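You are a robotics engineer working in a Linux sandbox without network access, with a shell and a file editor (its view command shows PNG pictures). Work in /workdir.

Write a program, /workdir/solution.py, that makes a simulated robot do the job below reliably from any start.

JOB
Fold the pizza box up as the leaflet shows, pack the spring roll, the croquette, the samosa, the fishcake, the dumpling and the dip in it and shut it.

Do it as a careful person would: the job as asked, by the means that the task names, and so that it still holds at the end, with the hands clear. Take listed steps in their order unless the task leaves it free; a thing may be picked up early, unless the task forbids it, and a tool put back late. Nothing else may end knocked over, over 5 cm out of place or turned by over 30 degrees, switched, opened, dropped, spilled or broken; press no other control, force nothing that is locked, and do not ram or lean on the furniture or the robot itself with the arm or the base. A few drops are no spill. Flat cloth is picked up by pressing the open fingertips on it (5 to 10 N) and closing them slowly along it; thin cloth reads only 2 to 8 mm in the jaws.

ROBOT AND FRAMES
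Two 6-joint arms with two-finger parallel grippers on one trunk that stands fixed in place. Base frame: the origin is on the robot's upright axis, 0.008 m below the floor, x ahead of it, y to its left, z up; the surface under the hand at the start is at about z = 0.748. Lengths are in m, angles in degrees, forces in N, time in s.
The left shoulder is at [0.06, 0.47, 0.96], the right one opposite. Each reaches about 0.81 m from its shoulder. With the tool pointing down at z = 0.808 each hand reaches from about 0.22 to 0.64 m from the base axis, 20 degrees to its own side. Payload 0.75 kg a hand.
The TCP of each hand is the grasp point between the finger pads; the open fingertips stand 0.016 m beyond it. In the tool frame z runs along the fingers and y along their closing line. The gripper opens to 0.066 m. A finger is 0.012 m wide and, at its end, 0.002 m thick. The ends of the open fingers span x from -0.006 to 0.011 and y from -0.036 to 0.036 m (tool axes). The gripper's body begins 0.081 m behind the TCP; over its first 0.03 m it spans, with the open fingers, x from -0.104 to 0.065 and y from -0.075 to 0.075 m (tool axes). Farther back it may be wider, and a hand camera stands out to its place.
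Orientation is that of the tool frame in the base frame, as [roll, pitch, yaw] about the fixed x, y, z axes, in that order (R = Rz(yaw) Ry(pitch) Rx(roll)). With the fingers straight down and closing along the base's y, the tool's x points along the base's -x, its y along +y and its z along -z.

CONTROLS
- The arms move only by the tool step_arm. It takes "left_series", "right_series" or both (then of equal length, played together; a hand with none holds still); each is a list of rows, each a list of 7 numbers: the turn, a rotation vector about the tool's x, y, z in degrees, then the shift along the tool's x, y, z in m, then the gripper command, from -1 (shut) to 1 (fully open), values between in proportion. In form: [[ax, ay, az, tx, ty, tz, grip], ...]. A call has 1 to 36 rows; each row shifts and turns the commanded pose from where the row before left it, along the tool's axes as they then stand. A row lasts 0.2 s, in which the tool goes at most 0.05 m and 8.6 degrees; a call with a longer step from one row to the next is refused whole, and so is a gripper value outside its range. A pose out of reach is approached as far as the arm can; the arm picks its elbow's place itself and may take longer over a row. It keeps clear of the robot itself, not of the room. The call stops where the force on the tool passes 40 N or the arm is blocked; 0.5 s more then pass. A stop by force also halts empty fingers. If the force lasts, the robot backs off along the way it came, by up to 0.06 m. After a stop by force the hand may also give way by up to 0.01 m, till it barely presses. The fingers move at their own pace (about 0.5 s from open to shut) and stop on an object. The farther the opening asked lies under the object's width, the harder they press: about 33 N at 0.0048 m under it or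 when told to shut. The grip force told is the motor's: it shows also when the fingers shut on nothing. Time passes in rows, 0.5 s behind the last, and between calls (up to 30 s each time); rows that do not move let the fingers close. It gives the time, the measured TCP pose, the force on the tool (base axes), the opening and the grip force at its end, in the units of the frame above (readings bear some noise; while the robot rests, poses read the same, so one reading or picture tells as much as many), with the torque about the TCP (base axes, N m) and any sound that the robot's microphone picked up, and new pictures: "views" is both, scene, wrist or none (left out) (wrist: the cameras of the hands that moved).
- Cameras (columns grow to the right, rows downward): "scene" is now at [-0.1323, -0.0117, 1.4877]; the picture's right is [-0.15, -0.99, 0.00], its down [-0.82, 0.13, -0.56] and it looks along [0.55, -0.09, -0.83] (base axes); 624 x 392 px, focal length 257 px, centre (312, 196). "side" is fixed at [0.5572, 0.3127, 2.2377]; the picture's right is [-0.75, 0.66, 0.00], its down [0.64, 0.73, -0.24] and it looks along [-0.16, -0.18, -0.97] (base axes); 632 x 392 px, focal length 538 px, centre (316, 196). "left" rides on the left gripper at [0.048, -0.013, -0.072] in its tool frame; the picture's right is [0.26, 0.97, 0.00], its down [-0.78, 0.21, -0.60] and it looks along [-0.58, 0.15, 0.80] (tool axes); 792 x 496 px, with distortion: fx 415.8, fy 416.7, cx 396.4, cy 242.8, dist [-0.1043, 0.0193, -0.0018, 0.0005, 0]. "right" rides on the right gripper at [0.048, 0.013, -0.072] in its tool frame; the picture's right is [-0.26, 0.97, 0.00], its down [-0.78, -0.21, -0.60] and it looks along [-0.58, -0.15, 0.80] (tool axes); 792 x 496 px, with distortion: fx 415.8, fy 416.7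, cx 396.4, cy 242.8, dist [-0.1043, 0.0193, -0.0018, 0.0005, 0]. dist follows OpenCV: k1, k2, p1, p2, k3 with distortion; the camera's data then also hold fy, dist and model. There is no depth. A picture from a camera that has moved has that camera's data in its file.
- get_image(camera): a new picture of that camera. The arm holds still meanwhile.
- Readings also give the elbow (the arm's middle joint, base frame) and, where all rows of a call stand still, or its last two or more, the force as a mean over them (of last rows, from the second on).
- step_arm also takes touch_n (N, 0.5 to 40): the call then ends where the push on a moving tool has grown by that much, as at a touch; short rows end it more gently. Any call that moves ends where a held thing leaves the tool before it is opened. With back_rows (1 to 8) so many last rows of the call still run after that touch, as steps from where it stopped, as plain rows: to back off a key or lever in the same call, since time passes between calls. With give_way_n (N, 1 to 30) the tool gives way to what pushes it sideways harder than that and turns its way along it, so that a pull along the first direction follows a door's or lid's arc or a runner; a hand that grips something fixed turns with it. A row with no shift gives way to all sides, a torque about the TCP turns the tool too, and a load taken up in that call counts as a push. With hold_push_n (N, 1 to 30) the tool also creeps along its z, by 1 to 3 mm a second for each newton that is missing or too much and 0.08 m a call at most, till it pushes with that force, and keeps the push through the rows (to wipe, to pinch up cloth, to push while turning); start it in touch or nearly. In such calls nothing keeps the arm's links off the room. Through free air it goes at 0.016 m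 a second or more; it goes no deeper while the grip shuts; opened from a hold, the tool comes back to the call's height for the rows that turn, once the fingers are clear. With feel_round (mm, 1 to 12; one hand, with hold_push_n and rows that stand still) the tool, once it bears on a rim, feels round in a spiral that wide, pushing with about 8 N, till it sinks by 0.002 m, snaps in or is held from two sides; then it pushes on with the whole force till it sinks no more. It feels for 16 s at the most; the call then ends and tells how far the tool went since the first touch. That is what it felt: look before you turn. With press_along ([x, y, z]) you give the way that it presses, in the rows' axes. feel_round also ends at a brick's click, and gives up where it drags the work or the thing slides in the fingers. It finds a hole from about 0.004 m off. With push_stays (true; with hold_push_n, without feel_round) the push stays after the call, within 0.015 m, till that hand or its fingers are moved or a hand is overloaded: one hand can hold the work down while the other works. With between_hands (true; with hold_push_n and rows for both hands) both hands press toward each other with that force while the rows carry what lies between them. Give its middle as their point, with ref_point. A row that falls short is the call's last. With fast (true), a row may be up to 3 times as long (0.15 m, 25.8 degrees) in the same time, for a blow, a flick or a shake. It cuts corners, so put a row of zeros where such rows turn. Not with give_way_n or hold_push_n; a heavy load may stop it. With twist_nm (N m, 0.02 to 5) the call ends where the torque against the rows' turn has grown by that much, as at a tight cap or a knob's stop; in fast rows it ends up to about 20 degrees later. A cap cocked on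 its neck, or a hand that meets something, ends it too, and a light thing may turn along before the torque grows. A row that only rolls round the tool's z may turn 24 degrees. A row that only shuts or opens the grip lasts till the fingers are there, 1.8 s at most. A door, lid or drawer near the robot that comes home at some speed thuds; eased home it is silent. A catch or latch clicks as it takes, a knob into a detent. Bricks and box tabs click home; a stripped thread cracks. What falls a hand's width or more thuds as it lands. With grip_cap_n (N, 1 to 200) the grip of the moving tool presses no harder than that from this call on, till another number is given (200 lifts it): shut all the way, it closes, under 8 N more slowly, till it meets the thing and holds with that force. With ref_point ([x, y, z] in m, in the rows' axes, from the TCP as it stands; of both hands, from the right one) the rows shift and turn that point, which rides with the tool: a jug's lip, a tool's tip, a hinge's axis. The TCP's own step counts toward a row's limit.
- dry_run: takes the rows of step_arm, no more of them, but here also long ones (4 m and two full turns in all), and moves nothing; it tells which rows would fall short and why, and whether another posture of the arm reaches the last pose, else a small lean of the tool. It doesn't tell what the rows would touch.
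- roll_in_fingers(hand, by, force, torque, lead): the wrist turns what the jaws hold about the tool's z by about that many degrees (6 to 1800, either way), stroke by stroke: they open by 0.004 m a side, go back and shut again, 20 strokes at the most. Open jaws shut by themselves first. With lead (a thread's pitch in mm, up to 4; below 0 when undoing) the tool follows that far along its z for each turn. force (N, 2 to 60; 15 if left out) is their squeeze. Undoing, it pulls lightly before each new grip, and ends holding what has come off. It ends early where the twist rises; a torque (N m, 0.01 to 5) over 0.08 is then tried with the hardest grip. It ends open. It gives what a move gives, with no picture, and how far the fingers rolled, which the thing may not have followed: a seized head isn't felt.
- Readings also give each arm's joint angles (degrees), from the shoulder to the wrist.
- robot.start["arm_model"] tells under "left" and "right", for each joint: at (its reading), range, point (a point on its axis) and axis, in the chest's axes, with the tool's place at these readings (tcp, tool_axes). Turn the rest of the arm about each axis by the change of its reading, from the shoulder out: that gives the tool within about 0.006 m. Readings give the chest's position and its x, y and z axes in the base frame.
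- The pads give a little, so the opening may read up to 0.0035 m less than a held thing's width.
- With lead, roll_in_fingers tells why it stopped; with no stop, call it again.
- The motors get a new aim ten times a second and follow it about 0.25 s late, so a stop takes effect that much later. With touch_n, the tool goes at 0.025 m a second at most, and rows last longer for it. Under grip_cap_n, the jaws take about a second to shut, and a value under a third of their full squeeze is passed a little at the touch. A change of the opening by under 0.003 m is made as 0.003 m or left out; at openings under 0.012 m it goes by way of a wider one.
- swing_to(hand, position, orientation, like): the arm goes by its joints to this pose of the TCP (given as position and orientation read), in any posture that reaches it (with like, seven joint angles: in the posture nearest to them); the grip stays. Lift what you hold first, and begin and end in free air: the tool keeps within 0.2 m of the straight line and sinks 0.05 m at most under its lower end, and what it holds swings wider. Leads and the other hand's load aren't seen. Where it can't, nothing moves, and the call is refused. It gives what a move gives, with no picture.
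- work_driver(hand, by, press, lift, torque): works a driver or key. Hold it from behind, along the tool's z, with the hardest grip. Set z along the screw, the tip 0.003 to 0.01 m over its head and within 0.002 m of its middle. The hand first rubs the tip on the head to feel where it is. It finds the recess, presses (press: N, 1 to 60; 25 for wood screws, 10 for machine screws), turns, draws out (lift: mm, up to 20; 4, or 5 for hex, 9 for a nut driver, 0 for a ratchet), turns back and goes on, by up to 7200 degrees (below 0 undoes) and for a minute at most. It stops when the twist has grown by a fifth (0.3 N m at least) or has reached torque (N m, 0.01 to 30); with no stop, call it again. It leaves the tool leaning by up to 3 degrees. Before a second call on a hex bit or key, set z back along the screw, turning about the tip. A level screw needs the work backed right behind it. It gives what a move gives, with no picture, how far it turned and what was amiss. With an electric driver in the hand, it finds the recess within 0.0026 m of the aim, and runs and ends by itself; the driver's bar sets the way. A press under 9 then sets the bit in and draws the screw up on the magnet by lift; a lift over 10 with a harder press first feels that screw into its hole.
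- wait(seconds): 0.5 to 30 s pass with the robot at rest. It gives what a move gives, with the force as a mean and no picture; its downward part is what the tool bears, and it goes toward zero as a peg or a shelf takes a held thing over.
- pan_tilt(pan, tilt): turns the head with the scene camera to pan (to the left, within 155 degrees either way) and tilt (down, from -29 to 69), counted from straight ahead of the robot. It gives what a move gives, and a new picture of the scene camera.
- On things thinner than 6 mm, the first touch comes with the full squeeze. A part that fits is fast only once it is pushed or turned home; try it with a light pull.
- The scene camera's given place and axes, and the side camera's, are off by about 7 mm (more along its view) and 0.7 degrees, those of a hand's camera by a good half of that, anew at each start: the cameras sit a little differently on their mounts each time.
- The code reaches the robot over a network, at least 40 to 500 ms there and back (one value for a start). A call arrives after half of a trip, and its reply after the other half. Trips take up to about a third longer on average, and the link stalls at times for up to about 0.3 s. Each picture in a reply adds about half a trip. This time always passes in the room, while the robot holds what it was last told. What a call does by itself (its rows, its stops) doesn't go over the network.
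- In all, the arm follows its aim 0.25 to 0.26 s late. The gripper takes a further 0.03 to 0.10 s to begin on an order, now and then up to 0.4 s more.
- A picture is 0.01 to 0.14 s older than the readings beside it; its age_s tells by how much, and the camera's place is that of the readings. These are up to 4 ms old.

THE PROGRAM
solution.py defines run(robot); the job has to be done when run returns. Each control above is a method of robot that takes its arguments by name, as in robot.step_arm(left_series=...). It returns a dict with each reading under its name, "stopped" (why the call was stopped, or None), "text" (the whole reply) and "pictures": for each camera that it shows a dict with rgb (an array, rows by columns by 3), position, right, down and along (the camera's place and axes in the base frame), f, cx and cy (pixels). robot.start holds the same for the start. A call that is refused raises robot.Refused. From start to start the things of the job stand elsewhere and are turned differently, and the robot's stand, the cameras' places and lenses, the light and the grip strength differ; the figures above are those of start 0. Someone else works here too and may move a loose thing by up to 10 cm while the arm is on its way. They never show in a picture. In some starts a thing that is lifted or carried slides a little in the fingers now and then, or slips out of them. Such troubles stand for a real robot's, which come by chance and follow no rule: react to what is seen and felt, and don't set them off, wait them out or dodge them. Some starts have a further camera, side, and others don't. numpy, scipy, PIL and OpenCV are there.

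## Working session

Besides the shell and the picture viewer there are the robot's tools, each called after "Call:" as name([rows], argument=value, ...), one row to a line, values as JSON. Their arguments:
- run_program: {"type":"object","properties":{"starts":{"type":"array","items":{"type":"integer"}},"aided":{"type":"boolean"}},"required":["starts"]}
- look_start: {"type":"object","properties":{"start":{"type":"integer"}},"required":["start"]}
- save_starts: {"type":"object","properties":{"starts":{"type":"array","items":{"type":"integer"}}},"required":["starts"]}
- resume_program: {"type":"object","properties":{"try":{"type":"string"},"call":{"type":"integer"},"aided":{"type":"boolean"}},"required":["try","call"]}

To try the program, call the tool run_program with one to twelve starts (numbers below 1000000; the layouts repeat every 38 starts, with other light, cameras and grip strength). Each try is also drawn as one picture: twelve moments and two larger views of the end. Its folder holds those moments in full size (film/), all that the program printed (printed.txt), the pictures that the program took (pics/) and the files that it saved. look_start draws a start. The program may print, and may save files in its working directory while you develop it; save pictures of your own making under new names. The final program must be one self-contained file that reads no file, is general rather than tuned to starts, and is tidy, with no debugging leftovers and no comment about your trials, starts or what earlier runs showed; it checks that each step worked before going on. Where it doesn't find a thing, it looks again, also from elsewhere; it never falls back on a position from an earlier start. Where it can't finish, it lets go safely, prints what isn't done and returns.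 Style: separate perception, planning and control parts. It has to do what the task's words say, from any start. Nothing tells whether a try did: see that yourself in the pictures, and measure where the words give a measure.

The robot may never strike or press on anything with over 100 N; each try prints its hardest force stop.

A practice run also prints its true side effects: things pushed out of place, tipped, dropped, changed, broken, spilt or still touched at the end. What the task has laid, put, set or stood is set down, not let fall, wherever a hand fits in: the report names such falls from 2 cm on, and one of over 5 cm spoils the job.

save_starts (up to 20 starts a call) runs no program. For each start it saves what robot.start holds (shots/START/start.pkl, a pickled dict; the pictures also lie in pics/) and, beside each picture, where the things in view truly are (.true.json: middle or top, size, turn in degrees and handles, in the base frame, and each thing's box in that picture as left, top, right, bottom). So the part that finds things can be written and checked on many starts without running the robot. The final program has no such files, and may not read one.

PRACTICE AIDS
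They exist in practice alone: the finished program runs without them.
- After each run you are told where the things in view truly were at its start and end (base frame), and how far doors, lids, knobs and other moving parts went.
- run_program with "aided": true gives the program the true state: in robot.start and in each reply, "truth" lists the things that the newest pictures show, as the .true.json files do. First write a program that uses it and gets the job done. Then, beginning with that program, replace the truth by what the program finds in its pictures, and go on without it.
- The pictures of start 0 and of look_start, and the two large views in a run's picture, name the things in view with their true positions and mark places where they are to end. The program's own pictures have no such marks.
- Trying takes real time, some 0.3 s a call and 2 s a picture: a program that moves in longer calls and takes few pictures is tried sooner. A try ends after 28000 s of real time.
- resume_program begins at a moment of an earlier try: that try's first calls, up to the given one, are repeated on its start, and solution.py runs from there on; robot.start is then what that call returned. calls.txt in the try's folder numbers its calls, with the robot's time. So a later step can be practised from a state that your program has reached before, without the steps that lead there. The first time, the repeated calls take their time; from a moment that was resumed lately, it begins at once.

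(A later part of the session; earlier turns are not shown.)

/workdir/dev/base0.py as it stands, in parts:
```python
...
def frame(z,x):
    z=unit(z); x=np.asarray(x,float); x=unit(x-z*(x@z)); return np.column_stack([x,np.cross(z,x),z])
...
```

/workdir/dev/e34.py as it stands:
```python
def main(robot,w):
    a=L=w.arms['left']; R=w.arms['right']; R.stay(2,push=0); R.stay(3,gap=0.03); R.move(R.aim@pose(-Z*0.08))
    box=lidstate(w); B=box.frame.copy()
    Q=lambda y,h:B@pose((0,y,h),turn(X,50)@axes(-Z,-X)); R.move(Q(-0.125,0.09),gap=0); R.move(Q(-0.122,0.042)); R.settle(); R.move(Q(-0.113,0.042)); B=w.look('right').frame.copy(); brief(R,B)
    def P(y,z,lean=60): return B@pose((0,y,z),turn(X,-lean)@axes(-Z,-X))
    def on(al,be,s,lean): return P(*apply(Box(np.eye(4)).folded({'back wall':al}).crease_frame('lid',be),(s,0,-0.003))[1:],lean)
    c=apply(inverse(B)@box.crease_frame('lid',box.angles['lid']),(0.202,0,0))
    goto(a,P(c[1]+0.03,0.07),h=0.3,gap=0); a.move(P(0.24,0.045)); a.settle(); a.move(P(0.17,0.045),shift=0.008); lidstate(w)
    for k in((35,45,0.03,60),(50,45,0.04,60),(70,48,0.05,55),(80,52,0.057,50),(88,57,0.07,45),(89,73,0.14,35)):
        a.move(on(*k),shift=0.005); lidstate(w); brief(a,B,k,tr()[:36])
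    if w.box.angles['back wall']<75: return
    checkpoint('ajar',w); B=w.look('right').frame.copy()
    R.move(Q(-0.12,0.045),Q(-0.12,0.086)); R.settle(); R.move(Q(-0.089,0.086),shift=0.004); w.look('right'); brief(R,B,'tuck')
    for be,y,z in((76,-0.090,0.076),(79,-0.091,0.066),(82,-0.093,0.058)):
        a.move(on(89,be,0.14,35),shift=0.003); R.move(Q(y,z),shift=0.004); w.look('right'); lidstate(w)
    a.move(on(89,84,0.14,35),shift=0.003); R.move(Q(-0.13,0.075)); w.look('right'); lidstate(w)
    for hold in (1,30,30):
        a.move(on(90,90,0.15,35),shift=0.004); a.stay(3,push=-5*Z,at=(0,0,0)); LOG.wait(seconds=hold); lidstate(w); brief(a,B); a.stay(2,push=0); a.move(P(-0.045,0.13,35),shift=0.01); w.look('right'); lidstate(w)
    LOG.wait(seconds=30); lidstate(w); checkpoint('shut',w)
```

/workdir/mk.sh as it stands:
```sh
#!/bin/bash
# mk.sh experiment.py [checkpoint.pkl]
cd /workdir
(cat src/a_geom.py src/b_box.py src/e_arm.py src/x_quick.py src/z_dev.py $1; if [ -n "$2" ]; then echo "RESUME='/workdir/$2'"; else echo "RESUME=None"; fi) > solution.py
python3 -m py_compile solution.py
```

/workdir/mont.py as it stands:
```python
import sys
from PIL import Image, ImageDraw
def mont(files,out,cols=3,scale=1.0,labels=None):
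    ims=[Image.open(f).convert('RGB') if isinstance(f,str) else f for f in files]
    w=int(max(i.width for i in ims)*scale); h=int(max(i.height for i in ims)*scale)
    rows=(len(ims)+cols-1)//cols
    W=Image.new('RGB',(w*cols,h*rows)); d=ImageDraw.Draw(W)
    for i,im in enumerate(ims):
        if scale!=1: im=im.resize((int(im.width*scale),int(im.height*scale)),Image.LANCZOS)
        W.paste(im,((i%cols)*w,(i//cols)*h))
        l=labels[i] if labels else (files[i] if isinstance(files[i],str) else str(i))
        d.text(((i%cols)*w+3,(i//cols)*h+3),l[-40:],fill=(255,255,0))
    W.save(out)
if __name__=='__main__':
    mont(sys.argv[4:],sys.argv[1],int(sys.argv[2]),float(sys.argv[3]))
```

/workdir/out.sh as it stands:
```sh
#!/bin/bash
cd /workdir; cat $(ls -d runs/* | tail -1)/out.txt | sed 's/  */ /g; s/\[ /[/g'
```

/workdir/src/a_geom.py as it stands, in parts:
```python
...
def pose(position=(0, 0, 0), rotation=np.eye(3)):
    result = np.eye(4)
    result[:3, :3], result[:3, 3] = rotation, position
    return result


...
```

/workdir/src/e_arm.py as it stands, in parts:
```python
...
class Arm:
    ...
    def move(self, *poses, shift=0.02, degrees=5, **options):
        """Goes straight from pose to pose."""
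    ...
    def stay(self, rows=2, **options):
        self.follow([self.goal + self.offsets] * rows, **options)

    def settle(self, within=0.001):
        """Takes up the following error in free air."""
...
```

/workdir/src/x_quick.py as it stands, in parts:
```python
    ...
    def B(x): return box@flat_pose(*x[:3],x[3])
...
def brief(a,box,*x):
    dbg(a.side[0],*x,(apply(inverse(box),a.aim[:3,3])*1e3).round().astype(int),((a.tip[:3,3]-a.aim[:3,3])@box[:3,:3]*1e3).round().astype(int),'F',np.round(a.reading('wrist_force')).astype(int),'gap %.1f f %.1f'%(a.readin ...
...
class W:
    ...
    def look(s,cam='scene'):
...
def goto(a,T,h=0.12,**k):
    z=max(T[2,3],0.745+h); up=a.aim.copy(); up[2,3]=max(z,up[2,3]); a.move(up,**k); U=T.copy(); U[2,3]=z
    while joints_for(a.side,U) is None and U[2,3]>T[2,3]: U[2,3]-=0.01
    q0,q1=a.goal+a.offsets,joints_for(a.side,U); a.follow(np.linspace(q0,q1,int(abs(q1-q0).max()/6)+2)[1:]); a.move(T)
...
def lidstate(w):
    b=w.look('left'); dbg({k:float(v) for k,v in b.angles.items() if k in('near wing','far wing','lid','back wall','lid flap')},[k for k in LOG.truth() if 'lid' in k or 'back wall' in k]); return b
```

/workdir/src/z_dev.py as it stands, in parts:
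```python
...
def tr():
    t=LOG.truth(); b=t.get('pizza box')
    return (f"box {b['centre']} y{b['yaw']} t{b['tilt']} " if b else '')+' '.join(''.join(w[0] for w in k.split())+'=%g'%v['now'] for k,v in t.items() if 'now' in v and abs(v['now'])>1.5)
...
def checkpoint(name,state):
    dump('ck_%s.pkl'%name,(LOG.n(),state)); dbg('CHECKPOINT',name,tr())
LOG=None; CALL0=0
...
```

View /tmp/m.png

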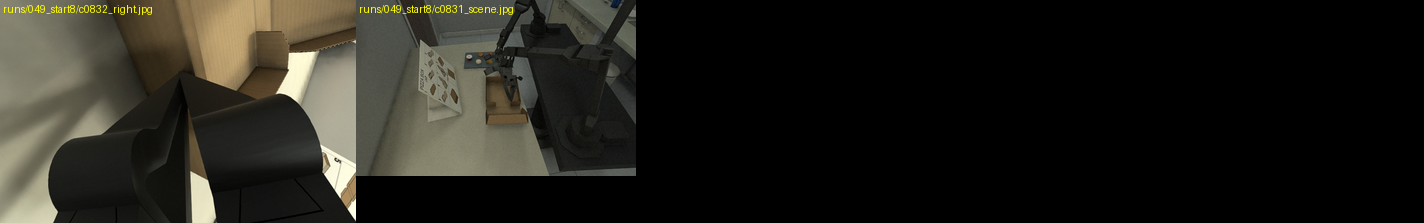

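```bash
cd /workdir && python3 - <<'EOF'
s=open('dev/e34.py').read()
s=s.replace("""    goto(a,P(c[1]+0.03,0.07),h=0.3,gap=0); a.move(P(0.24,0.045)); a.settle(); a.move(P(0.17,0.045),shift=0.008); lidstate(w)
""","""    b0,l0=box.angles['back wall'],box.angles['lid']; goto(a,P(c[1]+0.03,c[2]-0.05),h=0.3,gap=0); a.move(on(b0,l0-8,0.16,60)); a.move(*[on(b0+(42-b0)*s,l0+(62-l0)*s,0.16,60) for s in np.linspace(0,1,12)]); lidstate(w)
    a.move(P(0.2,0.15),P(0.19,0.05)); a.settle(); lidstate(w); a.move(P(0.165,0.05),shift=0.008)
""")
open('dev/e34.py','w').write(s)
EOF
./mk.sh dev/e34.py runs/045_start8/ck_flap.pkl
```

```text
(no output)
```

Call:
resume_program(try="045_start8", call=818, aided=true)

```text
start 8: the program ran to its end; ended at 1266 s after 44 calls; force stops 0; side effects: pizza box front is still touched; pizza box lid is still touched; picture: runs/050_start8/film.png
truly, at the start (base frame, m): pizza box middle [0.416, 0.12, 0.745], turned -4.0 degrees; spring roll middle [0.392, -0.221, 0.765], turned -85.0 degrees; pizza box inside top [0.416, 0.122, 0.746], turned -4.0 degrees; croquette middle [0.461, -0.26, 0.766], turned -94.0 degrees; samosa middle [0.474, -0.174, 0.763], turned -79.0 degrees; fishcake middle [0.541, -0.264, 0.762], turned -89.0 degrees; dumpling middle [0.554, -0.179, 0.766], turned -97.0 degrees; dip middle [0.625, -0.218, 0.769], turned -74.0 degrees; pizza box left front ear middle [0.28, -0.002, 0.745], turned to -0.0 degrees (shut 90.0, open 0.0); pizza box left side middle [0.289, 0.13, 0.745], turned to 0.0 degrees (shut 90.0, open 0.0); pizza box front wall middle [0.406, -0.012, 0.745], turned to -0.0 degrees (shut 90.0, open 0.0); chopping board middle [0.51, -0.219, 0.748], turned -89.0 degrees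; pizza box wall top middle [0.404, -0.04, 0.745], turned to -0.0 degrees (shut 90.0, open 0.0); pizza box inner wall middle [0.402, -0.069, 0.745], turned to 0.0 degrees (shut 90.0, open 0.0); pizza box left back ear middle [0.3, 0.261, 0.745], turned to 0.0 degrees (shut 90.0, open 0.0); pizza box right front ear middle [0.533, -0.022, 0.745], turned to -0.0 degrees (shut 90.0, open 0.0)
truly, at the end (base frame, m): pizza box middle [0.432, 0.093, 0.745], turned -4.0 degrees; spring roll middle [0.392, -0.221, 0.765], turned -85.0 degrees; pizza box inside top [0.433, 0.094, 0.746], turned -4.0 degrees; croquette middle [0.461, -0.26, 0.766], turned -94.0 degrees; samosa middle [0.474, -0.174, 0.763], turned -79.0 degrees; fishcake middle [0.541, -0.264, 0.762], turned -89.0 degrees; dumpling middle [0.554, -0.179, 0.766], turned -97.0 degrees; dip middle [0.625, -0.218, 0.769], turned -74.0 degrees; pizza box wall top middle [0.426, -0.01, 0.796], turned to 87.3 degrees (shut 90.0, open 0.0); pizza box front wall middle [0.426, -0.014, 0.77], turned to 89.7 degrees (shut 90.0, open 0.0); pizza box inner wall middle [0.426, -0.007, 0.771], turned to 91.8 degrees (shut 90.0, open 0.0); pizza box lid middle [0.437, 0.163, 0.874], turned to 59.8 degrees (shut 90.0, open 0.0); pizza box back wall middle [0.44, 0.21, 0.768], turned to 64.9 degrees (shut 90.0, open 0.0); pizza box left back ear middle [0.363, 0.19, 0.77], turned to 111.6 degrees (shut 90.0, open 0.0); pizza box right back ear middle [0.514, 0.18, 0.771], turned to 112.6 degrees (shut 90.0, open 0.0); pizza box left lid wing middle [0.337, 0.151, 0.866], turned to 85.4 degrees (shut 90.0, open 0.0)
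truly, parts that move: pizza box left front ear turns from 90 (shut) to 0 (open) degrees: -0 at the start, -0 to 89.6 on the way, 89.6 at the end; pizza box left side turns from 90 (shut) to 0 (open) degrees: 0 at the start, 0 to 90.5 on the way, 90.5 at the end; pizza box front wall turns from 90 (shut) to 0 (open) degrees: -0 at the start, -0 to 90.5 on the way, 89.7 at the end; pizza box wall top turns from 90 (shut) to 0 (open) degrees: -0 at the start, -0 to 87.4 on the way, 87.3 at the end; pizza box inner wall turns from 90 (shut) to 0 (open) degrees: 0 at the start, 0 to 91.8 on the way, 91.8 at the end; pizza box left back ear turns from 90 (shut) to 0 (open) degrees: 0 at the start, 0 to 111.6 on the way, 111.6 at the end; pizza box right front ear turns from 90 (shut) to 0 (open) degrees: -0 at the start, -0 to -0 on the way, -0 at the end; pizza box lid flap turns from 90 (shut) to 0 (open) degrees: 84.5 at the start, 84.5 to 84.5 on the way, 84.5 at the end
```

```bash
cd /workdir && ./out.sh | sed "s/\['[lb].*//; s/'//g"; d=$(ls -d runs/* | tail -1); python3 mont.py /tmp/m.png 4 0.45 $(ls $d/c*right.jpg | tail -7) $(ls $d/c*scene.jpg | tail -1)
```

```text
[823] {back wall: 8.0, lid: 36.8, lid flap: 84.5, near wing: 89.5, far wing: 89.3} 
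[832] r [0 -113 42] [-5 1 -4] F [-4 -3 2] gap 0.0 f 25.4 0 wt=87.4 fw=89.4 iw=91.8 lf=84.5 l=36.8 ls=90.5 rs=89.1 llw=89.5
[839] {back wall: 36.8, lid: 65.8, lid flap: 84.5, near wing: 89.5, far wing: 89.3} 
[845] {back wall: 13.8, lid: 49.8, lid flap: 84.5, near wing: 89.5, far wing: 89.3} 
[849] {back wall: 28.2, lid: 50.3, lid flap: 84.5, near wing: 89.5, far wing: 89.3} 
[849] l (35, 45, 0.03, 60) box [0.394, 0.124, 0.745] y-2.0 t0 w [0 157 59] [1 3 -1] F [4 2 -6] gap 0.2 f 0.2 0 wt=87.4 fw=89.5 iw=91.8 l=50.3 bw=28.2 rbe=93 lbe=93.1 rlw=89.3
[852] {back wall: 38.9, lid: 58.7, lid flap: 84.5, near wing: 89.5, far wing: 89.3} 
[852] l (50, 45, 0.04, 60) box [0.394, 0.124, 0.745] y-1.0 t0 w [0 139 79] [1 2 -1] F [5 1 -4] gap 0.2 f 0.1 0 wt=87.4 fw=89.5 iw=91.8 l=58.7 bw=38.9 rbe=93 lbe=93.1 rlw=89.3
[855] {back wall: 52.0, lid: 67.8, lid flap: 84.5, near wing: 89.5, far wing: 89.2} 
[855] l (70, 48, 0.05, 55) box [0.395, 0.124, 0.745] y-2.0 t0 w [0 103 94] [2 5 -1] F [0 3 -4] gap 0.2 f 0.1 0 wt=87.4 fw=89.5 iw=91.8 l=67.8 bw=52 rbe=94.1 lbe=93.1 rlw=89.2
[858] {back wall: 60.1, lid: 63.0, lid flap: 84.5, near wing: 89.5, far wing: 87.8} 
[858] l (80, 52, 0.057, 50) box [0.402, 0.117, 0.745] y-1.0 t0 w [0 80 95] [8 13 0] F [-2 8 -2] gap 0.0 f 0.0 0 wt=87.4 fw=90.5 iw=91.8 l=63 bw=60.1 rbe=102.2 lbe=99.8 rlw=87.8
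[861] {back wall: 62.1, lid: 61.8, lid flap: 84.5, near wing: 89.5, far wing: 87.3} 
[861] l (88, 57, 0.07, 45) box [0.413, 0.108, 0.745] y-2.0 t0 w [0 53 94] [20 29 2] F [-4 17 3] gap 0.0 f 0.0 0 wt=87.3 fw=90.5 iw=91.8 l=61.8 bw=62.1 lbe=103.9 rbe=106.7 rlw=87.3
[862] STOPPED stopped in row 10 (left hand): the arm was blocked; the commanded pose is now the measured one
[862] EXC [(main, 613), (move, 311), (follow, 294)] Setback(the left arm was held up: stopped in row 10 (left hand): the arm was blocked; the commanded pose is now the measured one)
```

View /tmp/m.png

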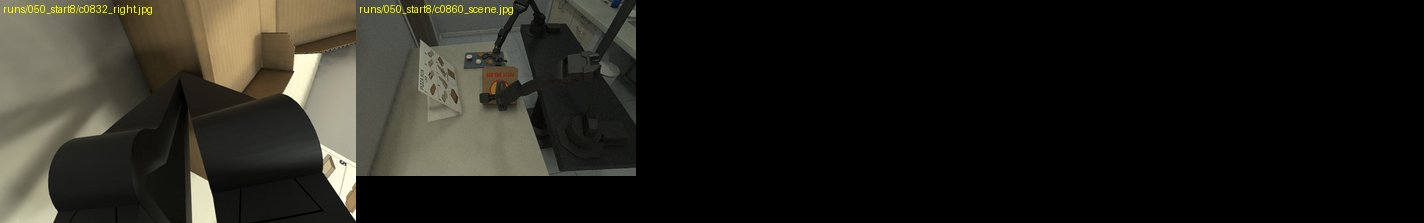

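```bash
cd /workdir && python3 - <<'EOF'
s=open('dev/e34.py').read()
a=s.index("    a.move(P(0.2,0.15)"); b=s.index("    if w.box.angles['back wall']<75")
s=s[:a]+"""    a.move(P(0.29,0.16),P(0.29,0.03,48),P(0.24,0.017,48)); a.settle(); lidstate(w)
    for y,z in((0.17,0.017),(0.14,0.017),(0.125,0.027),(0.11,0.034)): a.move(P(y,z,48),shift=0.006); lidstate(w); brief(a,B,tr()[:36])
    R.stay(2,push=B[:3,1]*3,at=(0,0,0)); a.stay(3,push=-B[:3,1]*5,at=(0,0,0)); LOG.wait(seconds=20); B=lidstate(w).frame.copy(); brief(a,B,'push',tr()[:36])
    if w.box.angles['back wall']<75: return
    O=lambda l,g:P(0.11,0.034,l)@pose(-Y*g/2)
    for g in np.linspace(0,0.066,7)[1:]: a.move(O(55,g),gap=g)
    lidstate(w); a.move(O(36,0.066),degrees=2); lidstate(w); brief(a,B,'rolled',tr()[:36])
    on0=on; on=lambda al,be,s,lean:on0(al,be,s,lean)@pose(Y*0.033)
    a.move(on(89,70,0.057,0),push=0,degrees=3); lidstate(w); a.move(on(89,73,0.14,-8),shift=0.006); lidstate(w)
"""+s[b:].replace(',35)',',-8)')
open('dev/e34.py','w').write(s)
EOF
./mk.sh dev/e34.py runs/045_start8/ck_flap.pkl
```

```text
(no output)
```

Call:
resume_program(try="045_start8", call=818, aided=true)

```text
start 8: the program ran to its end; ended at 1301 s after 59 calls; force stops 0; side effects: pizza box front is still touched; pizza box back is still touched; picture: runs/051_start8/film.png
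truly, at the start (base frame, m): pizza box middle [0.416, 0.12, 0.745], turned -4.0 degrees; spring roll middle [0.392, -0.221, 0.765], turned -85.0 degrees; pizza box inside top [0.416, 0.122, 0.746], turned -4.0 degrees; croquette middle [0.461, -0.26, 0.766], turned -94.0 degrees; samosa middle [0.474, -0.174, 0.763], turned -79.0 degrees; fishcake middle [0.541, -0.264, 0.762], turned -89.0 degrees; dumpling middle [0.554, -0.179, 0.766], turned -97.0 degrees; dip middle [0.625, -0.218, 0.769], turned -74.0 degrees; pizza box left front ear middle [0.28, -0.002, 0.745], turned to -0.0 degrees (shut 90.0, open 0.0); pizza box left side middle [0.289, 0.13, 0.745], turned to 0.0 degrees (shut 90.0, open 0.0); pizza box front wall middle [0.406, -0.012, 0.745], turned to -0.0 degrees (shut 90.0, open 0.0); chopping board middle [0.51, -0.219, 0.748], turned -89.0 degrees; pizza box wall top middle [0.404, -0.04, 0.745], turned to -0.0 degrees (shut 90.0, open 0.0); pizza box inner wall middle [0.402, -0.069, 0.745], turned to 0.0 degrees (shut 90.0, open 0.0); pizza box left back ear middle [0.3, 0.261, 0.745], turned to 0.0 degrees (shut 90.0, open 0.0); pizza box right front ear middle [0.533, -0.022, 0.745], turned to -0.0 degrees (shut 90.0, open 0.0)
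truly, at the end (base frame, m): pizza box middle [0.428, 0.105, 0.764], turned -4.0 degrees; spring roll middle [0.392, -0.221, 0.765], turned -85.0 degrees; pizza box inside top [0.428, 0.106, 0.766], turned -4.0 degrees; croquette middle [0.461, -0.26, 0.766], turned -94.0 degrees; samosa middle [0.474, -0.174, 0.763], turned -79.0 degrees; fishcake middle [0.541, -0.264, 0.762], turned -89.0 degrees; dumpling middle [0.554, -0.179, 0.766], turned -97.0 degrees; dip middle [0.625, -0.218, 0.769], turned -74.0 degrees; pizza box wall top middle [0.421, -0.006, 0.795], turned to 87.2 degrees (shut 90.0, open 0.0); pizza box front wall middle [0.421, -0.004, 0.77], turned to 89.4 degrees (shut 90.0, open 0.0); pizza box inner wall middle [0.422, 0.002, 0.772], turned to 92.0 degrees (shut 90.0, open 0.0); pizza box back wall middle [0.435, 0.205, 0.809], turned to 90.8 degrees (shut 90.0, open 0.0); pizza box left back ear middle [0.361, 0.201, 0.807], turned to 100.8 degrees (shut 90.0, open 0.0); pizza box right back ear middle [0.508, 0.192, 0.807], turned to 100.8 degrees (shut 90.0, open 0.0); pizza box lid flap middle [0.422, 0.013, 0.92], turned to 84.3 degrees (shut 90.0, open 0.0); pizza box lid middle [0.429, 0.112, 0.885], turned to 47.9 degrees (shut 90.0, open 0.0)
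truly, parts that move: pizza box left front ear turns from 90 (shut) to 0 (open) degrees: -0 at the start, -0 to 89.6 on the way, 89.6 at the end; pizza box left side turns from 90 (shut) to 0 (open) degrees: 0 at the start, 0 to 90.5 on the way, 90.5 at the end; pizza box front wall turns from 90 (shut) to 0 (open) degrees: -0 at the start, -0 to 90.5 on the way, 89.4 at the end; pizza box wall top turns from 90 (shut) to 0 (open) degrees: -0 at the start, -0 to 87.4 on the way, 87.2 at the end; pizza box inner wall turns from 90 (shut) to 0 (open) degrees: 0 at the start, 0 to 92 on the way, 92 at the end; pizza box left back ear turns from 90 (shut) to 0 (open) degrees: 0 at the start, 0 to 122.8 on the way, 100.8 at the end; pizza box right front ear turns from 90 (shut) to 0 (open) degrees: -0 at the start, -0 to -0 on the way, -0 at the end; pizza box lid flap turns from 90 (shut) to 0 (open) degrees: 84.5 at the start, 84.3 to 84.5 on the way, 84.3 at the end
```

```bash
cd /workdir && ./out.sh | sed "s/\['[lb].*//; s/'//g"; d=$(ls -d runs/* | tail -1); python3 mont.py /tmp/m.png 4 0.45 $(ls $d/c*right.jpg | tail -7) $(ls $d/c*scene.jpg | tail -1)
```

```text
[823] {back wall: 8.2, lid: 36.9, lid flap: 84.5, near wing: 89.5, far wing: 89.3} 
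[832] r [0 -113 42] [-3 0 -3] F [-4 -4 2] gap 0.0 f 25.3 0 wt=87.4 fw=89.4 iw=91.8 lf=84.5 l=36.9 ls=90.5 rs=89.1 llw=89.5
[839] {back wall: 36.9, lid: 65.7, lid flap: 84.5, near wing: 89.5, far wing: 89.3} 
[845] {back wall: 11.5, lid: 39.4, lid flap: 84.4, near wing: 89.5, far wing: 89.3} 
[848] {back wall: 22.5, lid: 51.2, lid flap: 84.4, near wing: 89.5, far wing: 89.3} 
[848] l box [0.396, 0.124, 0.745] y0.0 t0 wt [0 170 17] [0 0 0] F [4 0 -5] gap 0.5 f 0.0 0 wt=87.4 fw=89.4 iw=91.8 bw=22.5 l=51.2 rbe=93 lbe=93.2 rlw=89.3
[851] {back wall: 29.6, lid: 54.2, lid flap: 84.4, near wing: 89.5, far wing: 89.3} 
[851] l box [0.399, 0.121, 0.747] y-1.0 t1 w [0 140 17] [5 6 1] F [-4 4 2] gap 0.0 f 0.1 1 wt=87.4 fw=89.5 iw=91.8 bw=29.6 rbe=93 lbe=93.2 l=54.2 rlw=89.3
[854] {back wall: 44.1, lid: 44.5, lid flap: 84.4, near wing: 89.5, far wing: 89.2} 
[854] l box [0.403, 0.117, 0.749] y-1.0 t2 f [0 125 27] [9 10 1] F [0 8 -1] gap 0.0 f 0.2 2 fw=90.5 wt=87.3 iw=91.8 bw=44.1 rbe=93 lbe=93.2 l=44.5 rlw=89.2
[857] {back wall: 64.4, lid: 44.4, lid flap: 84.4, near wing: 89.5, far wing: 89.2} 
[857] l box [0.402, 0.117, 0.745] y0.0 t0 wt [0 110 34] [5 8 0] F [-1 5 -3] gap 0.0 f 0.0 0 wt=87.2 fw=90.5 bw=64.4 iw=91.9 rbe=93 lbe=93.2 l=44.4 rlw=89.2
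[862] {back wall: 87.9, lid: 44.7, lid flap: 84.4, near wing: 89.5, far wing: 89.2} 
[862] l push box [0.398, 0.121, 0.745] y0.0 t0 wt [-1 114 34] [1 -2 2] F [-1 4 -3] gap 0.0 f 0.0 0 wt=87.2 bw=87.9 fw=90.5 iw=91.9 rbe=93 lbe=93.2 l=44.7 rlw=89.2
[870] {back wall: 91.2, lid: 47.4, lid flap: 84.3, near wing: 89.5, far wing: 89.2} 
[873] {back wall: 91.3, lid: 47.4, lid flap: 84.3, near wing: 89.5, far wing: 89.2} 
[873] l rolled box [0.416, 0.112, 0.763] y-2.0 t10 [0 83 53] [23 34 1] F [-2 24 2] gap 63.6 f 0.1 10 wt=87.2 fw=90.5 iw=92 bw=91.3 lbe=112.5 rbe=112.6 lf=84.3 l=47.4
[876] {back wall: 91.5, lid: 47.4, lid flap: 84.3, near wing: 89.5, far wing: 89.2} 
[877] STOPPED stopped in row 8 (left hand): the arm was blocked; the commanded pose is now the measured one
[877] EXC [(main, 619), (move, 311), (follow, 294)] Setback(the left arm was held up: stopped in row 8 (left hand): the arm was blocked; the commanded pose is now the measured one)
```

View /tmp/m.png

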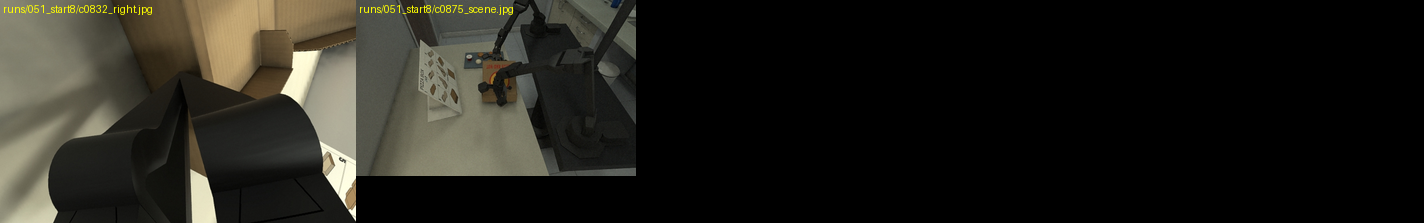

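```bash
cd /workdir && python3 - <<'EOF'
s=open('dev/e34.py').read()
s=s.replace("((0.17,0.017),(0.14,0.017),(0.125,0.027),(0.11,0.034)): a.move(P(y,z,48),shift=0.006); lidstate(w); brief(a,B,tr()[:36])","((0.17,0.013),(0.15,0.014),(0.136,0.023),(0.122,0.032),(0.11,0.036)): a.move(P(y,z,48),shift=0.006); w.look('left'); brief(a,B,tr()[:36])")
a=s.index("    O=lambda l,g"); b=s.index("    on0=on")
s=s[:a]+"""    a.move(P(0.16,0.035,50),push=0,shift=0.006); lidstate(w)
    U=lambda al,be,l,g:on(al,be,0.013,l)@pose(Y*g/2)
    a.move(U(40,30,62,0.03)@pose(-Z*0.01),gap=0.03)
    for al in(45,55,65,75,85): a.move(U(al,45,66,0.03),shift=0.004); w.look('left'); brief(a,B,tr()[:36])
    O=lambda l,g:P(0.11,0.036,l)@pose(-Y*g/2)
    a.move(*[O(66,0.03)]*3,push=-B[:3,1]*4,at=(0,0.015,0)); lidstate(w)
    if w.box.angles['back wall']<75: return
    for g in np.linspace(0.03,0.066,4)[1:]: a.move(O(66,g),gap=g,at=(0,g/2,0))
    lidstate(w); a.move(O(36,0.066),degrees=2); lidstate(w); brief(a,B,'rolled',tr()[:36])
"""+s[b:]
open('dev/e34.py','w').write(s)
EOF
./mk.sh dev/e34.py runs/045_start8/ck_flap.pkl
```

```text
(no output)
```

Call:
resume_program(try="045_start8", call=818, aided=true)

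```text
start 8: the program ran to its end; ended at 1459 s after 154 calls; force stops 0; side effects: pizza box lid is still touched; picture: runs/052_start8/film.png
truly, at the start (base frame, m): pizza box middle [0.416, 0.12, 0.745], turned -4.0 degrees; spring roll middle [0.392, -0.221, 0.765], turned -85.0 degrees; pizza box inside top [0.416, 0.122, 0.746], turned -4.0 degrees; croquette middle [0.461, -0.26, 0.766], turned -94.0 degrees; samosa middle [0.474, -0.174, 0.763], turned -79.0 degrees; fishcake middle [0.541, -0.264, 0.762], turned -89.0 degrees; dumpling middle [0.554, -0.179, 0.766], turned -97.0 degrees; dip middle [0.625, -0.218, 0.769], turned -74.0 degrees; pizza box left front ear middle [0.28, -0.002, 0.745], turned to -0.0 degrees (shut 90.0, open 0.0); pizza box left side middle [0.289, 0.13, 0.745], turned to 0.0 degrees (shut 90.0, open 0.0); pizza box front wall middle [0.406, -0.012, 0.745], turned to -0.0 degrees (shut 90.0, open 0.0); chopping board middle [0.51, -0.219, 0.748], turned -89.0 degrees; pizza box wall top middle [0.404, -0.04, 0.745], turned to -0.0 degrees (shut 90.0, open 0.0); pizza box inner wall middle [0.402, -0.069, 0.745], turned to 0.0 degrees (shut 90.0, open 0.0); pizza box left back ear middle [0.3, 0.261, 0.745], turned to 0.0 degrees (shut 90.0, open 0.0); pizza box right front ear middle [0.533, -0.022, 0.745], turned to -0.0 degrees (shut 90.0, open 0.0)
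truly, at the end (base frame, m): pizza box middle [0.404, 0.176, 0.745], turned 0.0 degrees; spring roll middle [0.392, -0.221, 0.765], turned -85.0 degrees; pizza box inside top [0.405, 0.178, 0.746], turned 0.0 degrees; croquette middle [0.461, -0.26, 0.766], turned -94.0 degrees; samosa middle [0.474, -0.174, 0.763], turned -79.0 degrees; fishcake middle [0.541, -0.264, 0.762], turned -89.0 degrees; dumpling middle [0.554, -0.179, 0.766], turned -97.0 degrees; dip middle [0.625, -0.218, 0.769], turned -74.0 degrees; pizza box lid flap middle [0.404, 0.085, 0.877], turned to 44.3 degrees (shut 90.0, open 0.0); pizza box wall top middle [0.404, 0.073, 0.796], turned to 87.0 degrees (shut 90.0, open 0.0); pizza box front wall middle [0.404, 0.069, 0.77], turned to 89.4 degrees (shut 90.0, open 0.0); pizza box inner wall middle [0.404, 0.077, 0.771], turned to 92.1 degrees (shut 90.0, open 0.0); pizza box lid middle [0.405, 0.196, 0.84], turned to 69.6 degrees (shut 90.0, open 0.0); pizza box left lid wing middle [0.307, 0.185, 0.823], turned to 89.2 degrees (shut 90.0, open 0.0); pizza box right lid wing middle [0.502, 0.183, 0.823], turned to 89.0 degrees (shut 90.0, open 0.0); pizza box left side middle [0.303, 0.177, 0.77], turned to 90.4 degrees (shut 90.0, open 0.0)
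truly, parts that move: pizza box left front ear turns from 90 (shut) to 0 (open) degrees: -0 at the start, -0 to 89.6 on the way, 89.6 at the end; pizza box left side turns from 90 (shut) to 0 (open) degrees: 0 at the start, 0 to 90.5 on the way, 90.4 at the end; pizza box front wall turns from 90 (shut) to 0 (open) degrees: -0 at the start, -0 to 90.5 on the way, 89.4 at the end; pizza box wall top turns from 90 (shut) to 0 (open) degrees: -0 at the start, -0 to 87.4 on the way, 87 at the end; pizza box inner wall turns from 90 (shut) to 0 (open) degrees: 0 at the start, 0 to 92.1 on the way, 92.1 at the end; pizza box left back ear turns from 90 (shut) to 0 (open) degrees: 0 at the start, 0 to 93.2 on the way, 93.1 at the end; pizza box right front ear turns from 90 (shut) to 0 (open) degrees: -0 at the start, -0 to -0 on the way, -0 at the end; pizza box lid flap turns from 90 (shut) to 0 (open) degrees: 84.5 at the start, 20.1 to 84.8 on the way, 44.3 at the end
```

```bash
cd /workdir && ./out.sh | sed "s/\['[lb].*//; s/'//g; s/ \(wt\|iw\|fw\|ls\|rs\)=[0-9.]*//g"; d=$(ls -d runs/* | tail -1); python3 mont.py /tmp/m.png 4 0.45 $(ls $d/c*right.jpg | tail -7) $(ls $d/c*scene.jpg | tail -1)
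```

```text
[823] {back wall: 8.2, lid: 36.9, lid flap: 84.5, near wing: 89.5, far wing: 89.3} 
[832] r [0 -113 42] [-3 2 1] F [-5 -4 3] gap 0.0 f 25.6 0 lf=84.5 l=36.9 llw=89.5
[839] {back wall: 36.9, lid: 65.8, lid flap: 84.5, near wing: 89.5, far wing: 89.3} 
[846] {back wall: 11.9, lid: 39.6, lid flap: 84.4, near wing: 89.5, far wing: 89.3} 
[849] l box [0.396, 0.125, 0.745] y-1.0 t0 w [0 170 13] [1 -1 -1] F [1 1 2] gap 0.5 f 0.0 0 bw=22.6 l=51.2 rbe=93 lbe=93.2 rlw=89.3
[852] l box [0.396, 0.125, 0.745] y-1.0 t0 w [0 150 14] [-1 0 -2] F [-4 1 2] gap 0.5 f 0.1 0 bw=26.4 lbe=93.2 rbe=93 l=55.9 rlw=89.3
[855] l box [0.401, 0.122, 0.745] y-1.0 t0 w [0 136 23] [4 5 0] F [2 5 -4] gap 0.0 f 0.2 0 bw=39.4 lbe=93.2 rbe=93 l=44.9 llw=89.5
[858] l box [0.402, 0.121, 0.745] y-1.0 t0 w [0 122 32] [5 6 0] F [-3 5 -1] gap 0.0 f 0.1 0 bw=56.7 lbe=93.2 rbe=93 l=44.8 llw=89.5
[861] l box [0.402, 0.121, 0.745] y0.0 t0 wt [0 110 36] [5 6 0] F [-2 4 -4] gap 0.0 f 0.1 0 bw=72.5 lbe=93.2 rbe=93 l=45.3 rlw=89.3
[866] {back wall: 90.6, lid: 45.5, lid flap: 84.4, near wing: 89.5, far wing: 89.3} 
[866] l push box [0.399, 0.123, 0.745] y0.0 t0 wt [-2 112 36] [1 -4 2] F [-1 3 -3] gap 0.0 f 0.1 0 bw=90.6 rbe=93 lbe=93.2 l=45.5 lf=84.4
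[869] {back wall: 50.3, lid: 46.3, lid flap: 84.4, near wing: 89.5, far wing: 89.2} 
[873] l box [0.397, 0.129, 0.745] y0.0 t0 wt [0 152 36] [1 -1 -2] F [-3 2 4] gap 30.2 f 0.0 0 bw=50.8 rbe=93 lbe=93.2 l=46.3 rlw=89.2
[876] l box [0.397, 0.129, 0.745] y0.0 t0 wt [0 143 42] [3 0 1] F [4 1 -4] gap 30.2 f 0.1 0 bw=59.2 rbe=93 lbe=93.2 l=46.3 rlw=89.2
[879] l box [0.397, 0.129, 0.745] y0.0 t0 wt [0 133 46] [1 0 0] F [3 2 -4] gap 30.2 f 0.0 0 bw=68.3 rbe=93 lbe=93.2 l=46.6 rlw=89.2
[882] l box [0.397, 0.129, 0.745] y0.0 t0 wt [0 122 49] [1 2 -1] F [3 2 -4] gap 30.2 f 0.1 0 bw=76.5 rbe=93 lbe=93.2 l=48.4 rlw=89.2
[885] l box [0.397, 0.129, 0.745] y-1.0 t0 w [0 111 49] [1 1 0] F [1 2 -4] gap 30.2 f 0.0 0 bw=85.7 rbe=93 lbe=93.2 l=52.2 lf=84.4
[888] {back wall: 90.6, lid: 52.8, lid flap: 84.4, near wing: 89.5, far wing: 89.2} 
[893] {back wall: 90.6, lid: 52.0, lid flap: 84.3, near wing: 89.5, far wing: 89.2} 
[896] {back wall: 90.6, lid: 67.5, lid flap: 84.3, near wing: 89.5, far wing: 89.2} 
[896] l rolled box [0.399, 0.126, 0.745] y-1.0 t0 w [0 83 55] [0 -1 0] F [-2 4 -3] gap 66.0 f 0.1 0 bw=90.6 lf=84.3 l=67.5 lbe=93.1 rbe=93
[899] {back wall: 87.4, lid: 73.4, lid flap: 84.3, near wing: 89.5, far wing: 89.2} 
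[902] {back wall: 89.2, lid: 71.9, lid flap: 84.2, near wing: 89.5, far wing: 89.2} 
[902] CHECKPOINT ajar box [0.399, 0.129, 0.745] y-1.0 t0 l=71.9 lf=84.2 rlw=89.2 llw=89.5
[912] r tuck [0 -89 86] [3 -1 0] F [-4 -6 2] gap 0.0 f 25.4 0 lf=84.7 l=77.1 rlw=89.2 llw=89.5
[918] {back wall: 85.2, lid: 79.5, lid flap: 84.3, near wing: 89.5, far wing: 89.2} 
[924] {back wall: 87.4, lid: 80.2, lid flap: 84.3, near wing: 89.5, far wing: 89.2} 
[930] {back wall: 87.6, lid: 80.2, lid flap: 84.1, near wing: 89.5, far wing: 89.2} 
[936] {back wall: 88.8, lid: 79.0, lid flap: 84.5, near wing: 89.5, far wing: 89.2} 
[941] {back wall: 90.3, lid: 77.7, lid flap: 82.6, near wing: 89.5, far wing: 89.2} 
[941] l [0 -11 59] [11 -6 30] F [-6 10 29] gap 64.6 f 0.1 0 l=77.7 lf=82.6 rlw=89.2 llw=89.5 bw=90.3
[947] {back wall: 83.8, lid: 72.9, lid flap: 68.3, near wing: 89.5, far wing: 89.2} 
[952] {back wall: 87.1, lid: 89.1, lid flap: 26.1, near wing: 89.4, far wing: 89.2} 
[952] l [0 -11 59] [1 -3 6] F [0 -1 7] gap 66.0 f 0.0 0 l=89.1 lf=26.1 llw=89.4 rlw=89.2
[958] {back wall: 83.9, lid: 73.6, lid flap: 47.8, near wing: 89.4, far wing: 89.2} 
[963] {back wall: 85.8, lid: 90.6, lid flap: 21.1, near wing: 89.2, far wing: 89.0} 
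[963] l [0 -11 59] [0 -5 6] F [-1 -1 7] gap 66.0 f 0.0 0 lf=21.1 l=90.6 llw=89.2 rlw=89
[969] {back wall: 83.2, lid: 69.6, lid flap: 44.3, near wing: 89.2, far wing: 89.0} 
[972] {back wall: 83.2, lid: 69.6, lid flap: 44.3, near wing: 89.2, far wing: 89.0} 
[972] CHECKPOINT shut box [0.404, 0.176, 0.745] y0.0 t0 lf=44.3 l=69.6 llw=89.2 rlw=89
```

View /tmp/m.png

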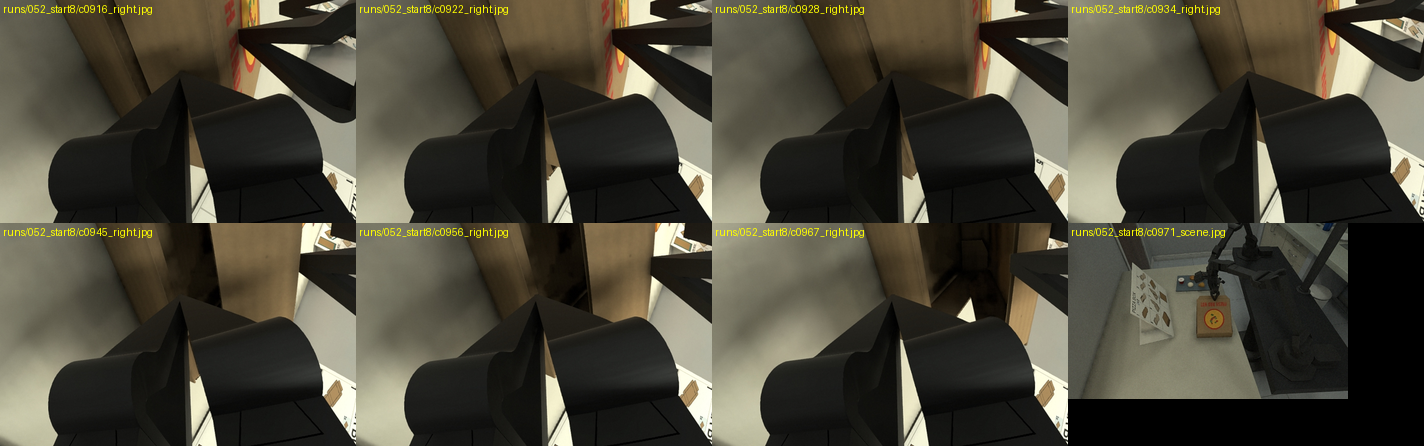

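```bash
cd /workdir && python3 - <<'EOF'
s=open('dev/e34.py').read()
b=s.index("    on0=on")
s=s[:b]+"""    a.move(O(33,0.066),degrees=1,push=0); R.stay(2,push=0); lidstate(w); checkpoint('ajar',w)
    R.move(Q(-0.12,0.045),Q(-0.12,0.086)); R.settle(); lidstate(w); R.move(Q(-0.086,0.086),shift=0.004); w.look('right'); brief(R,B,'tuck',tr()[:36])
    for l,y,z in((30,-0.087,0.076),(27,-0.088,0.067),(24,-0.089,0.059)):
        a.move(O(l,0.066),degrees=1); R.move(Q(y,z),shift=0.004); w.look('right'); lidstate(w)
    a.move(O(22,0.066),degrees=1); lidstate(w); R.move(Q(-0.115,0.07),Q(-0.11,0.1),Q(-0.075,0.1)); w.look('right'); lidstate(w)
    for i,hold in enumerate((1,30,30)):
        R.move(Q(-0.08,0.056),shift=0.005); R.stay(3,push=-6*Z,at=(0,0,0)); LOG.wait(seconds=hold); lidstate(w); brief(R,B)
        if i==0: a.move(O(22,0.066)@pose(-Z*0.1))
        R.stay(2,push=0); R.move(Q(-0.1,0.12),shift=0.005); w.look('right'); lidstate(w)
    LOG.wait(seconds=30); lidstate(w); checkpoint('shut',w)
"""
s=s.replace("; w.look('left'); brief(a,B,tr()[:36])","")
open('dev/e34.py','w').write(s)
EOF
./mk.sh dev/e34.py runs/045_start8/ck_flap.pkl
```

```text
(no output)
```

Call:
resume_program(try="045_start8", call=818, aided=true)

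```text
start 8: the program ran to its end; ended at 1455 s after 133 calls; force stops 0; side effects: none; picture: runs/053_start8/film.png
truly, at the start (base frame, m): pizza box middle [0.416, 0.12, 0.745], turned -4.0 degrees; spring roll middle [0.392, -0.221, 0.765], turned -85.0 degrees; pizza box inside top [0.416, 0.122, 0.746], turned -4.0 degrees; croquette middle [0.461, -0.26, 0.766], turned -94.0 degrees; samosa middle [0.474, -0.174, 0.763], turned -79.0 degrees; fishcake middle [0.541, -0.264, 0.762], turned -89.0 degrees; dumpling middle [0.554, -0.179, 0.766], turned -97.0 degrees; dip middle [0.625, -0.218, 0.769], turned -74.0 degrees; pizza box left front ear middle [0.28, -0.002, 0.745], turned to -0.0 degrees (shut 90.0, open 0.0); pizza box left side middle [0.289, 0.13, 0.745], turned to 0.0 degrees (shut 90.0, open 0.0); pizza box front wall middle [0.406, -0.012, 0.745], turned to -0.0 degrees (shut 90.0, open 0.0); chopping board middle [0.51, -0.219, 0.748], turned -89.0 degrees; pizza box wall top middle [0.404, -0.04, 0.745], turned to -0.0 degrees (shut 90.0, open 0.0); pizza box inner wall middle [0.402, -0.069, 0.745], turned to 0.0 degrees (shut 90.0, open 0.0); pizza box left back ear middle [0.3, 0.261, 0.745], turned to 0.0 degrees (shut 90.0, open 0.0); pizza box right front ear middle [0.533, -0.022, 0.745], turned to -0.0 degrees (shut 90.0, open 0.0)
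truly, at the end (base frame, m): pizza box middle [0.397, 0.125, 0.745], turned -1.0 degrees; spring roll middle [0.392, -0.221, 0.765], turned -85.0 degrees; pizza box inside top [0.398, 0.126, 0.746], turned -1.0 degrees; croquette middle [0.461, -0.26, 0.766], turned -94.0 degrees; samosa middle [0.474, -0.174, 0.763], turned -79.0 degrees; fishcake middle [0.541, -0.264, 0.762], turned -89.0 degrees; dumpling middle [0.554, -0.179, 0.766], turned -97.0 degrees; dip middle [0.625, -0.218, 0.769], turned -74.0 degrees; pizza box wall top middle [0.397, 0.021, 0.796], turned to 87.1 degrees (shut 90.0, open 0.0); pizza box front wall middle [0.396, 0.018, 0.77], turned to 89.4 degrees (shut 90.0, open 0.0); pizza box inner wall middle [0.397, 0.025, 0.771], turned to 92.1 degrees (shut 90.0, open 0.0); pizza box lid flap middle [0.397, 0.029, 0.768], turned to 86.4 degrees (shut 90.0, open 0.0); pizza box back wall middle [0.399, 0.232, 0.77], turned to 88.3 degrees (shut 90.0, open 0.0); pizza box lid middle [0.398, 0.131, 0.792], turned to 93.5 degrees (shut 90.0, open 0.0); pizza box left back ear middle [0.326, 0.229, 0.77], turned to 89.8 degrees (shut 90.0, open 0.0); pizza box right back ear middle [0.472, 0.227, 0.77], turned to 89.6 degrees (shut 90.0, open 0.0)
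truly, parts that move: pizza box left front ear turns from 90 (shut) to 0 (open) degrees: -0 at the start, -0 to 89.6 on the way, 89.6 at the end; pizza box left side turns from 90 (shut) to 0 (open) degrees: 0 at the start, 0 to 90.5 on the way, 90.5 at the end; pizza box front wall turns from 90 (shut) to 0 (open) degrees: -0 at the start, -0 to 90.5 on the way, 89.4 at the end; pizza box wall top turns from 90 (shut) to 0 (open) degrees: -0 at the start, -0 to 87.4 on the way, 87.1 at the end; pizza box inner wall turns from 90 (shut) to 0 (open) degrees: 0 at the start, 0 to 92.1 on the way, 92.1 at the end; pizza box left back ear turns from 90 (shut) to 0 (open) degrees: 0 at the start, 0 to 93.2 on the way, 89.8 at the end; pizza box right front ear turns from 90 (shut) to 0 (open) degrees: -0 at the start, -0 to -0 on the way, -0 at the end; pizza box lid flap turns from 90 (shut) to 0 (open) degrees: 84.5 at the start, 84.3 to 109.1 on the way, 86.4 at the end
```

```bash
cd /workdir && ./out.sh | sed "s/\['[lb].*//; s/'//g; s/ \(wt\|iw\|fw\|ls\|rs\)=[0-9.]*//g"; d=$(ls -d runs/* | tail -1); python3 mont.py /tmp/m.png 4 0.45 $(ls $d/c*right.jpg | tail -7) $(ls $d/c*scene.jpg | tail -1)
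```

```text
[823] {back wall: 8.0, lid: 36.8, lid flap: 84.5, near wing: 89.5, far wing: 89.3} 
[832] r [0 -113 42] [-4 1 -1] F [-5 -5 2] gap 0.0 f 25.7 0 lf=84.5 l=36.8 llw=89.5
[839] {back wall: 36.7, lid: 65.7, lid flap: 84.5, near wing: 89.5, far wing: 89.3} 
[844] {back wall: 11.7, lid: 39.4, lid flap: 84.4, near wing: 89.5, far wing: 89.3} 
[854] {back wall: 90.6, lid: 45.6, lid flap: 84.4, near wing: 89.5, far wing: 89.3} 
[854] l push box [0.397, 0.122, 0.745] y0.0 t0 wt [0 113 36] [-1 -5 3] F [-1 4 -4] gap 0.0 f 0.1 0 bw=90.6 rbe=93 lbe=93.2 l=45.6 lf=84.4
[857] {back wall: 50.6, lid: 46.7, lid flap: 84.4, near wing: 89.5, far wing: 89.2} 
[866] {back wall: 90.6, lid: 53.7, lid flap: 84.4, near wing: 89.5, far wing: 89.2} 
[871] {back wall: 90.6, lid: 52.0, lid flap: 84.3, near wing: 89.5, far wing: 89.2} 
[874] {back wall: 90.6, lid: 67.4, lid flap: 84.3, near wing: 89.5, far wing: 89.2} 
[874] l rolled box [0.396, 0.125, 0.745] y-1.0 t0 w [0 83 55] [-2 -1 0] F [-1 5 -4] gap 66.0 f 0.1 0 bw=90.6 lf=84.3 l=67.4 lbe=93.2 rbe=93
[878] {back wall: 90.5, lid: 70.5, lid flap: 84.3, near wing: 89.5, far wing: 89.2} 
[878] CHECKPOINT ajar box [0.397, 0.125, 0.745] y-1.0 t0 bw=90.5 lf=84.3 l=70.5 lbe=93.2 rbe=93
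[885] {back wall: 90.2, lid: 70.4, lid flap: 84.3, near wing: 89.5, far wing: 89.2} 
[888] r tuck box [0.397, 0.125, 0.745] y-1.0 t0 l [0 -86 86] [2 -2 -4] F [-4 -7 2] gap 0.0 f 26.6 0 lf=106.4 bw=90 l=70.6 rbe=93 lbe=93.1 rlw=89.2
[894] {back wall: 88.8, lid: 73.7, lid flap: 107.7, near wing: 89.5, far wing: 89.2} 
[900] {back wall: 88.2, lid: 75.8, lid flap: 105.3, near wing: 89.5, far wing: 89.2} 
[906] {back wall: 88.6, lid: 77.7, lid flap: 104.0, near wing: 89.5, far wing: 89.2} 
[909] {back wall: 89.3, lid: 80.2, lid flap: 104.3, near wing: 89.5, far wing: 89.2} 
[914] {back wall: 89.4, lid: 80.5, lid flap: 94.1, near wing: 89.5, far wing: 89.2} 
[919] {back wall: 90.6, lid: 91.2, lid flap: 89.2, near wing: 89.5, far wing: 89.2} 
[919] r [0 -80 56] [-2 -2 -9] F [1 3 4] gap 0.0 f 26.1 0 lf=89.2 bw=90.6 l=91.2 lbe=93.1 rbe=93.1 llw=89.5
[926] {back wall: 87.3, lid: 89.6, lid flap: 89.3, near wing: 89.5, far wing: 89.2} 
[931] {back wall: 88.4, lid: 93.4, lid flap: 86.6, near wing: 89.5, far wing: 89.2} 
[931] r [0 -80 56] [-2 -1 -9] F [1 1 4] gap 0.0 f 25.6 0 lf=86.6 l=93.4 bw=88.4 rlw=89.2
[937] {back wall: 88.4, lid: 93.4, lid flap: 86.5, near wing: 89.5, far wing: 89.2} 
[942] {back wall: 88.3, lid: 93.5, lid flap: 86.4, near wing: 89.5, far wing: 89.2} 
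[942] r [0 -80 56] [-3 -1 -9] F [0 1 6] gap 0.0 f 25.0 0 lf=86.4 l=93.5 bw=88.3 rlw=89.2
[948] {back wall: 88.3, lid: 93.5, lid flap: 86.4, near wing: 89.5, far wing: 89.2} 
[951] {back wall: 88.3, lid: 93.5, lid flap: 86.4, near wing: 89.5, far wing: 89.2} 
[951] CHECKPOINT shut box [0.397, 0.125, 0.745] y-1.0 t0 lf=86.4 bw=88.3 l=93.5 lbe=89.8 rbe=89.6
```

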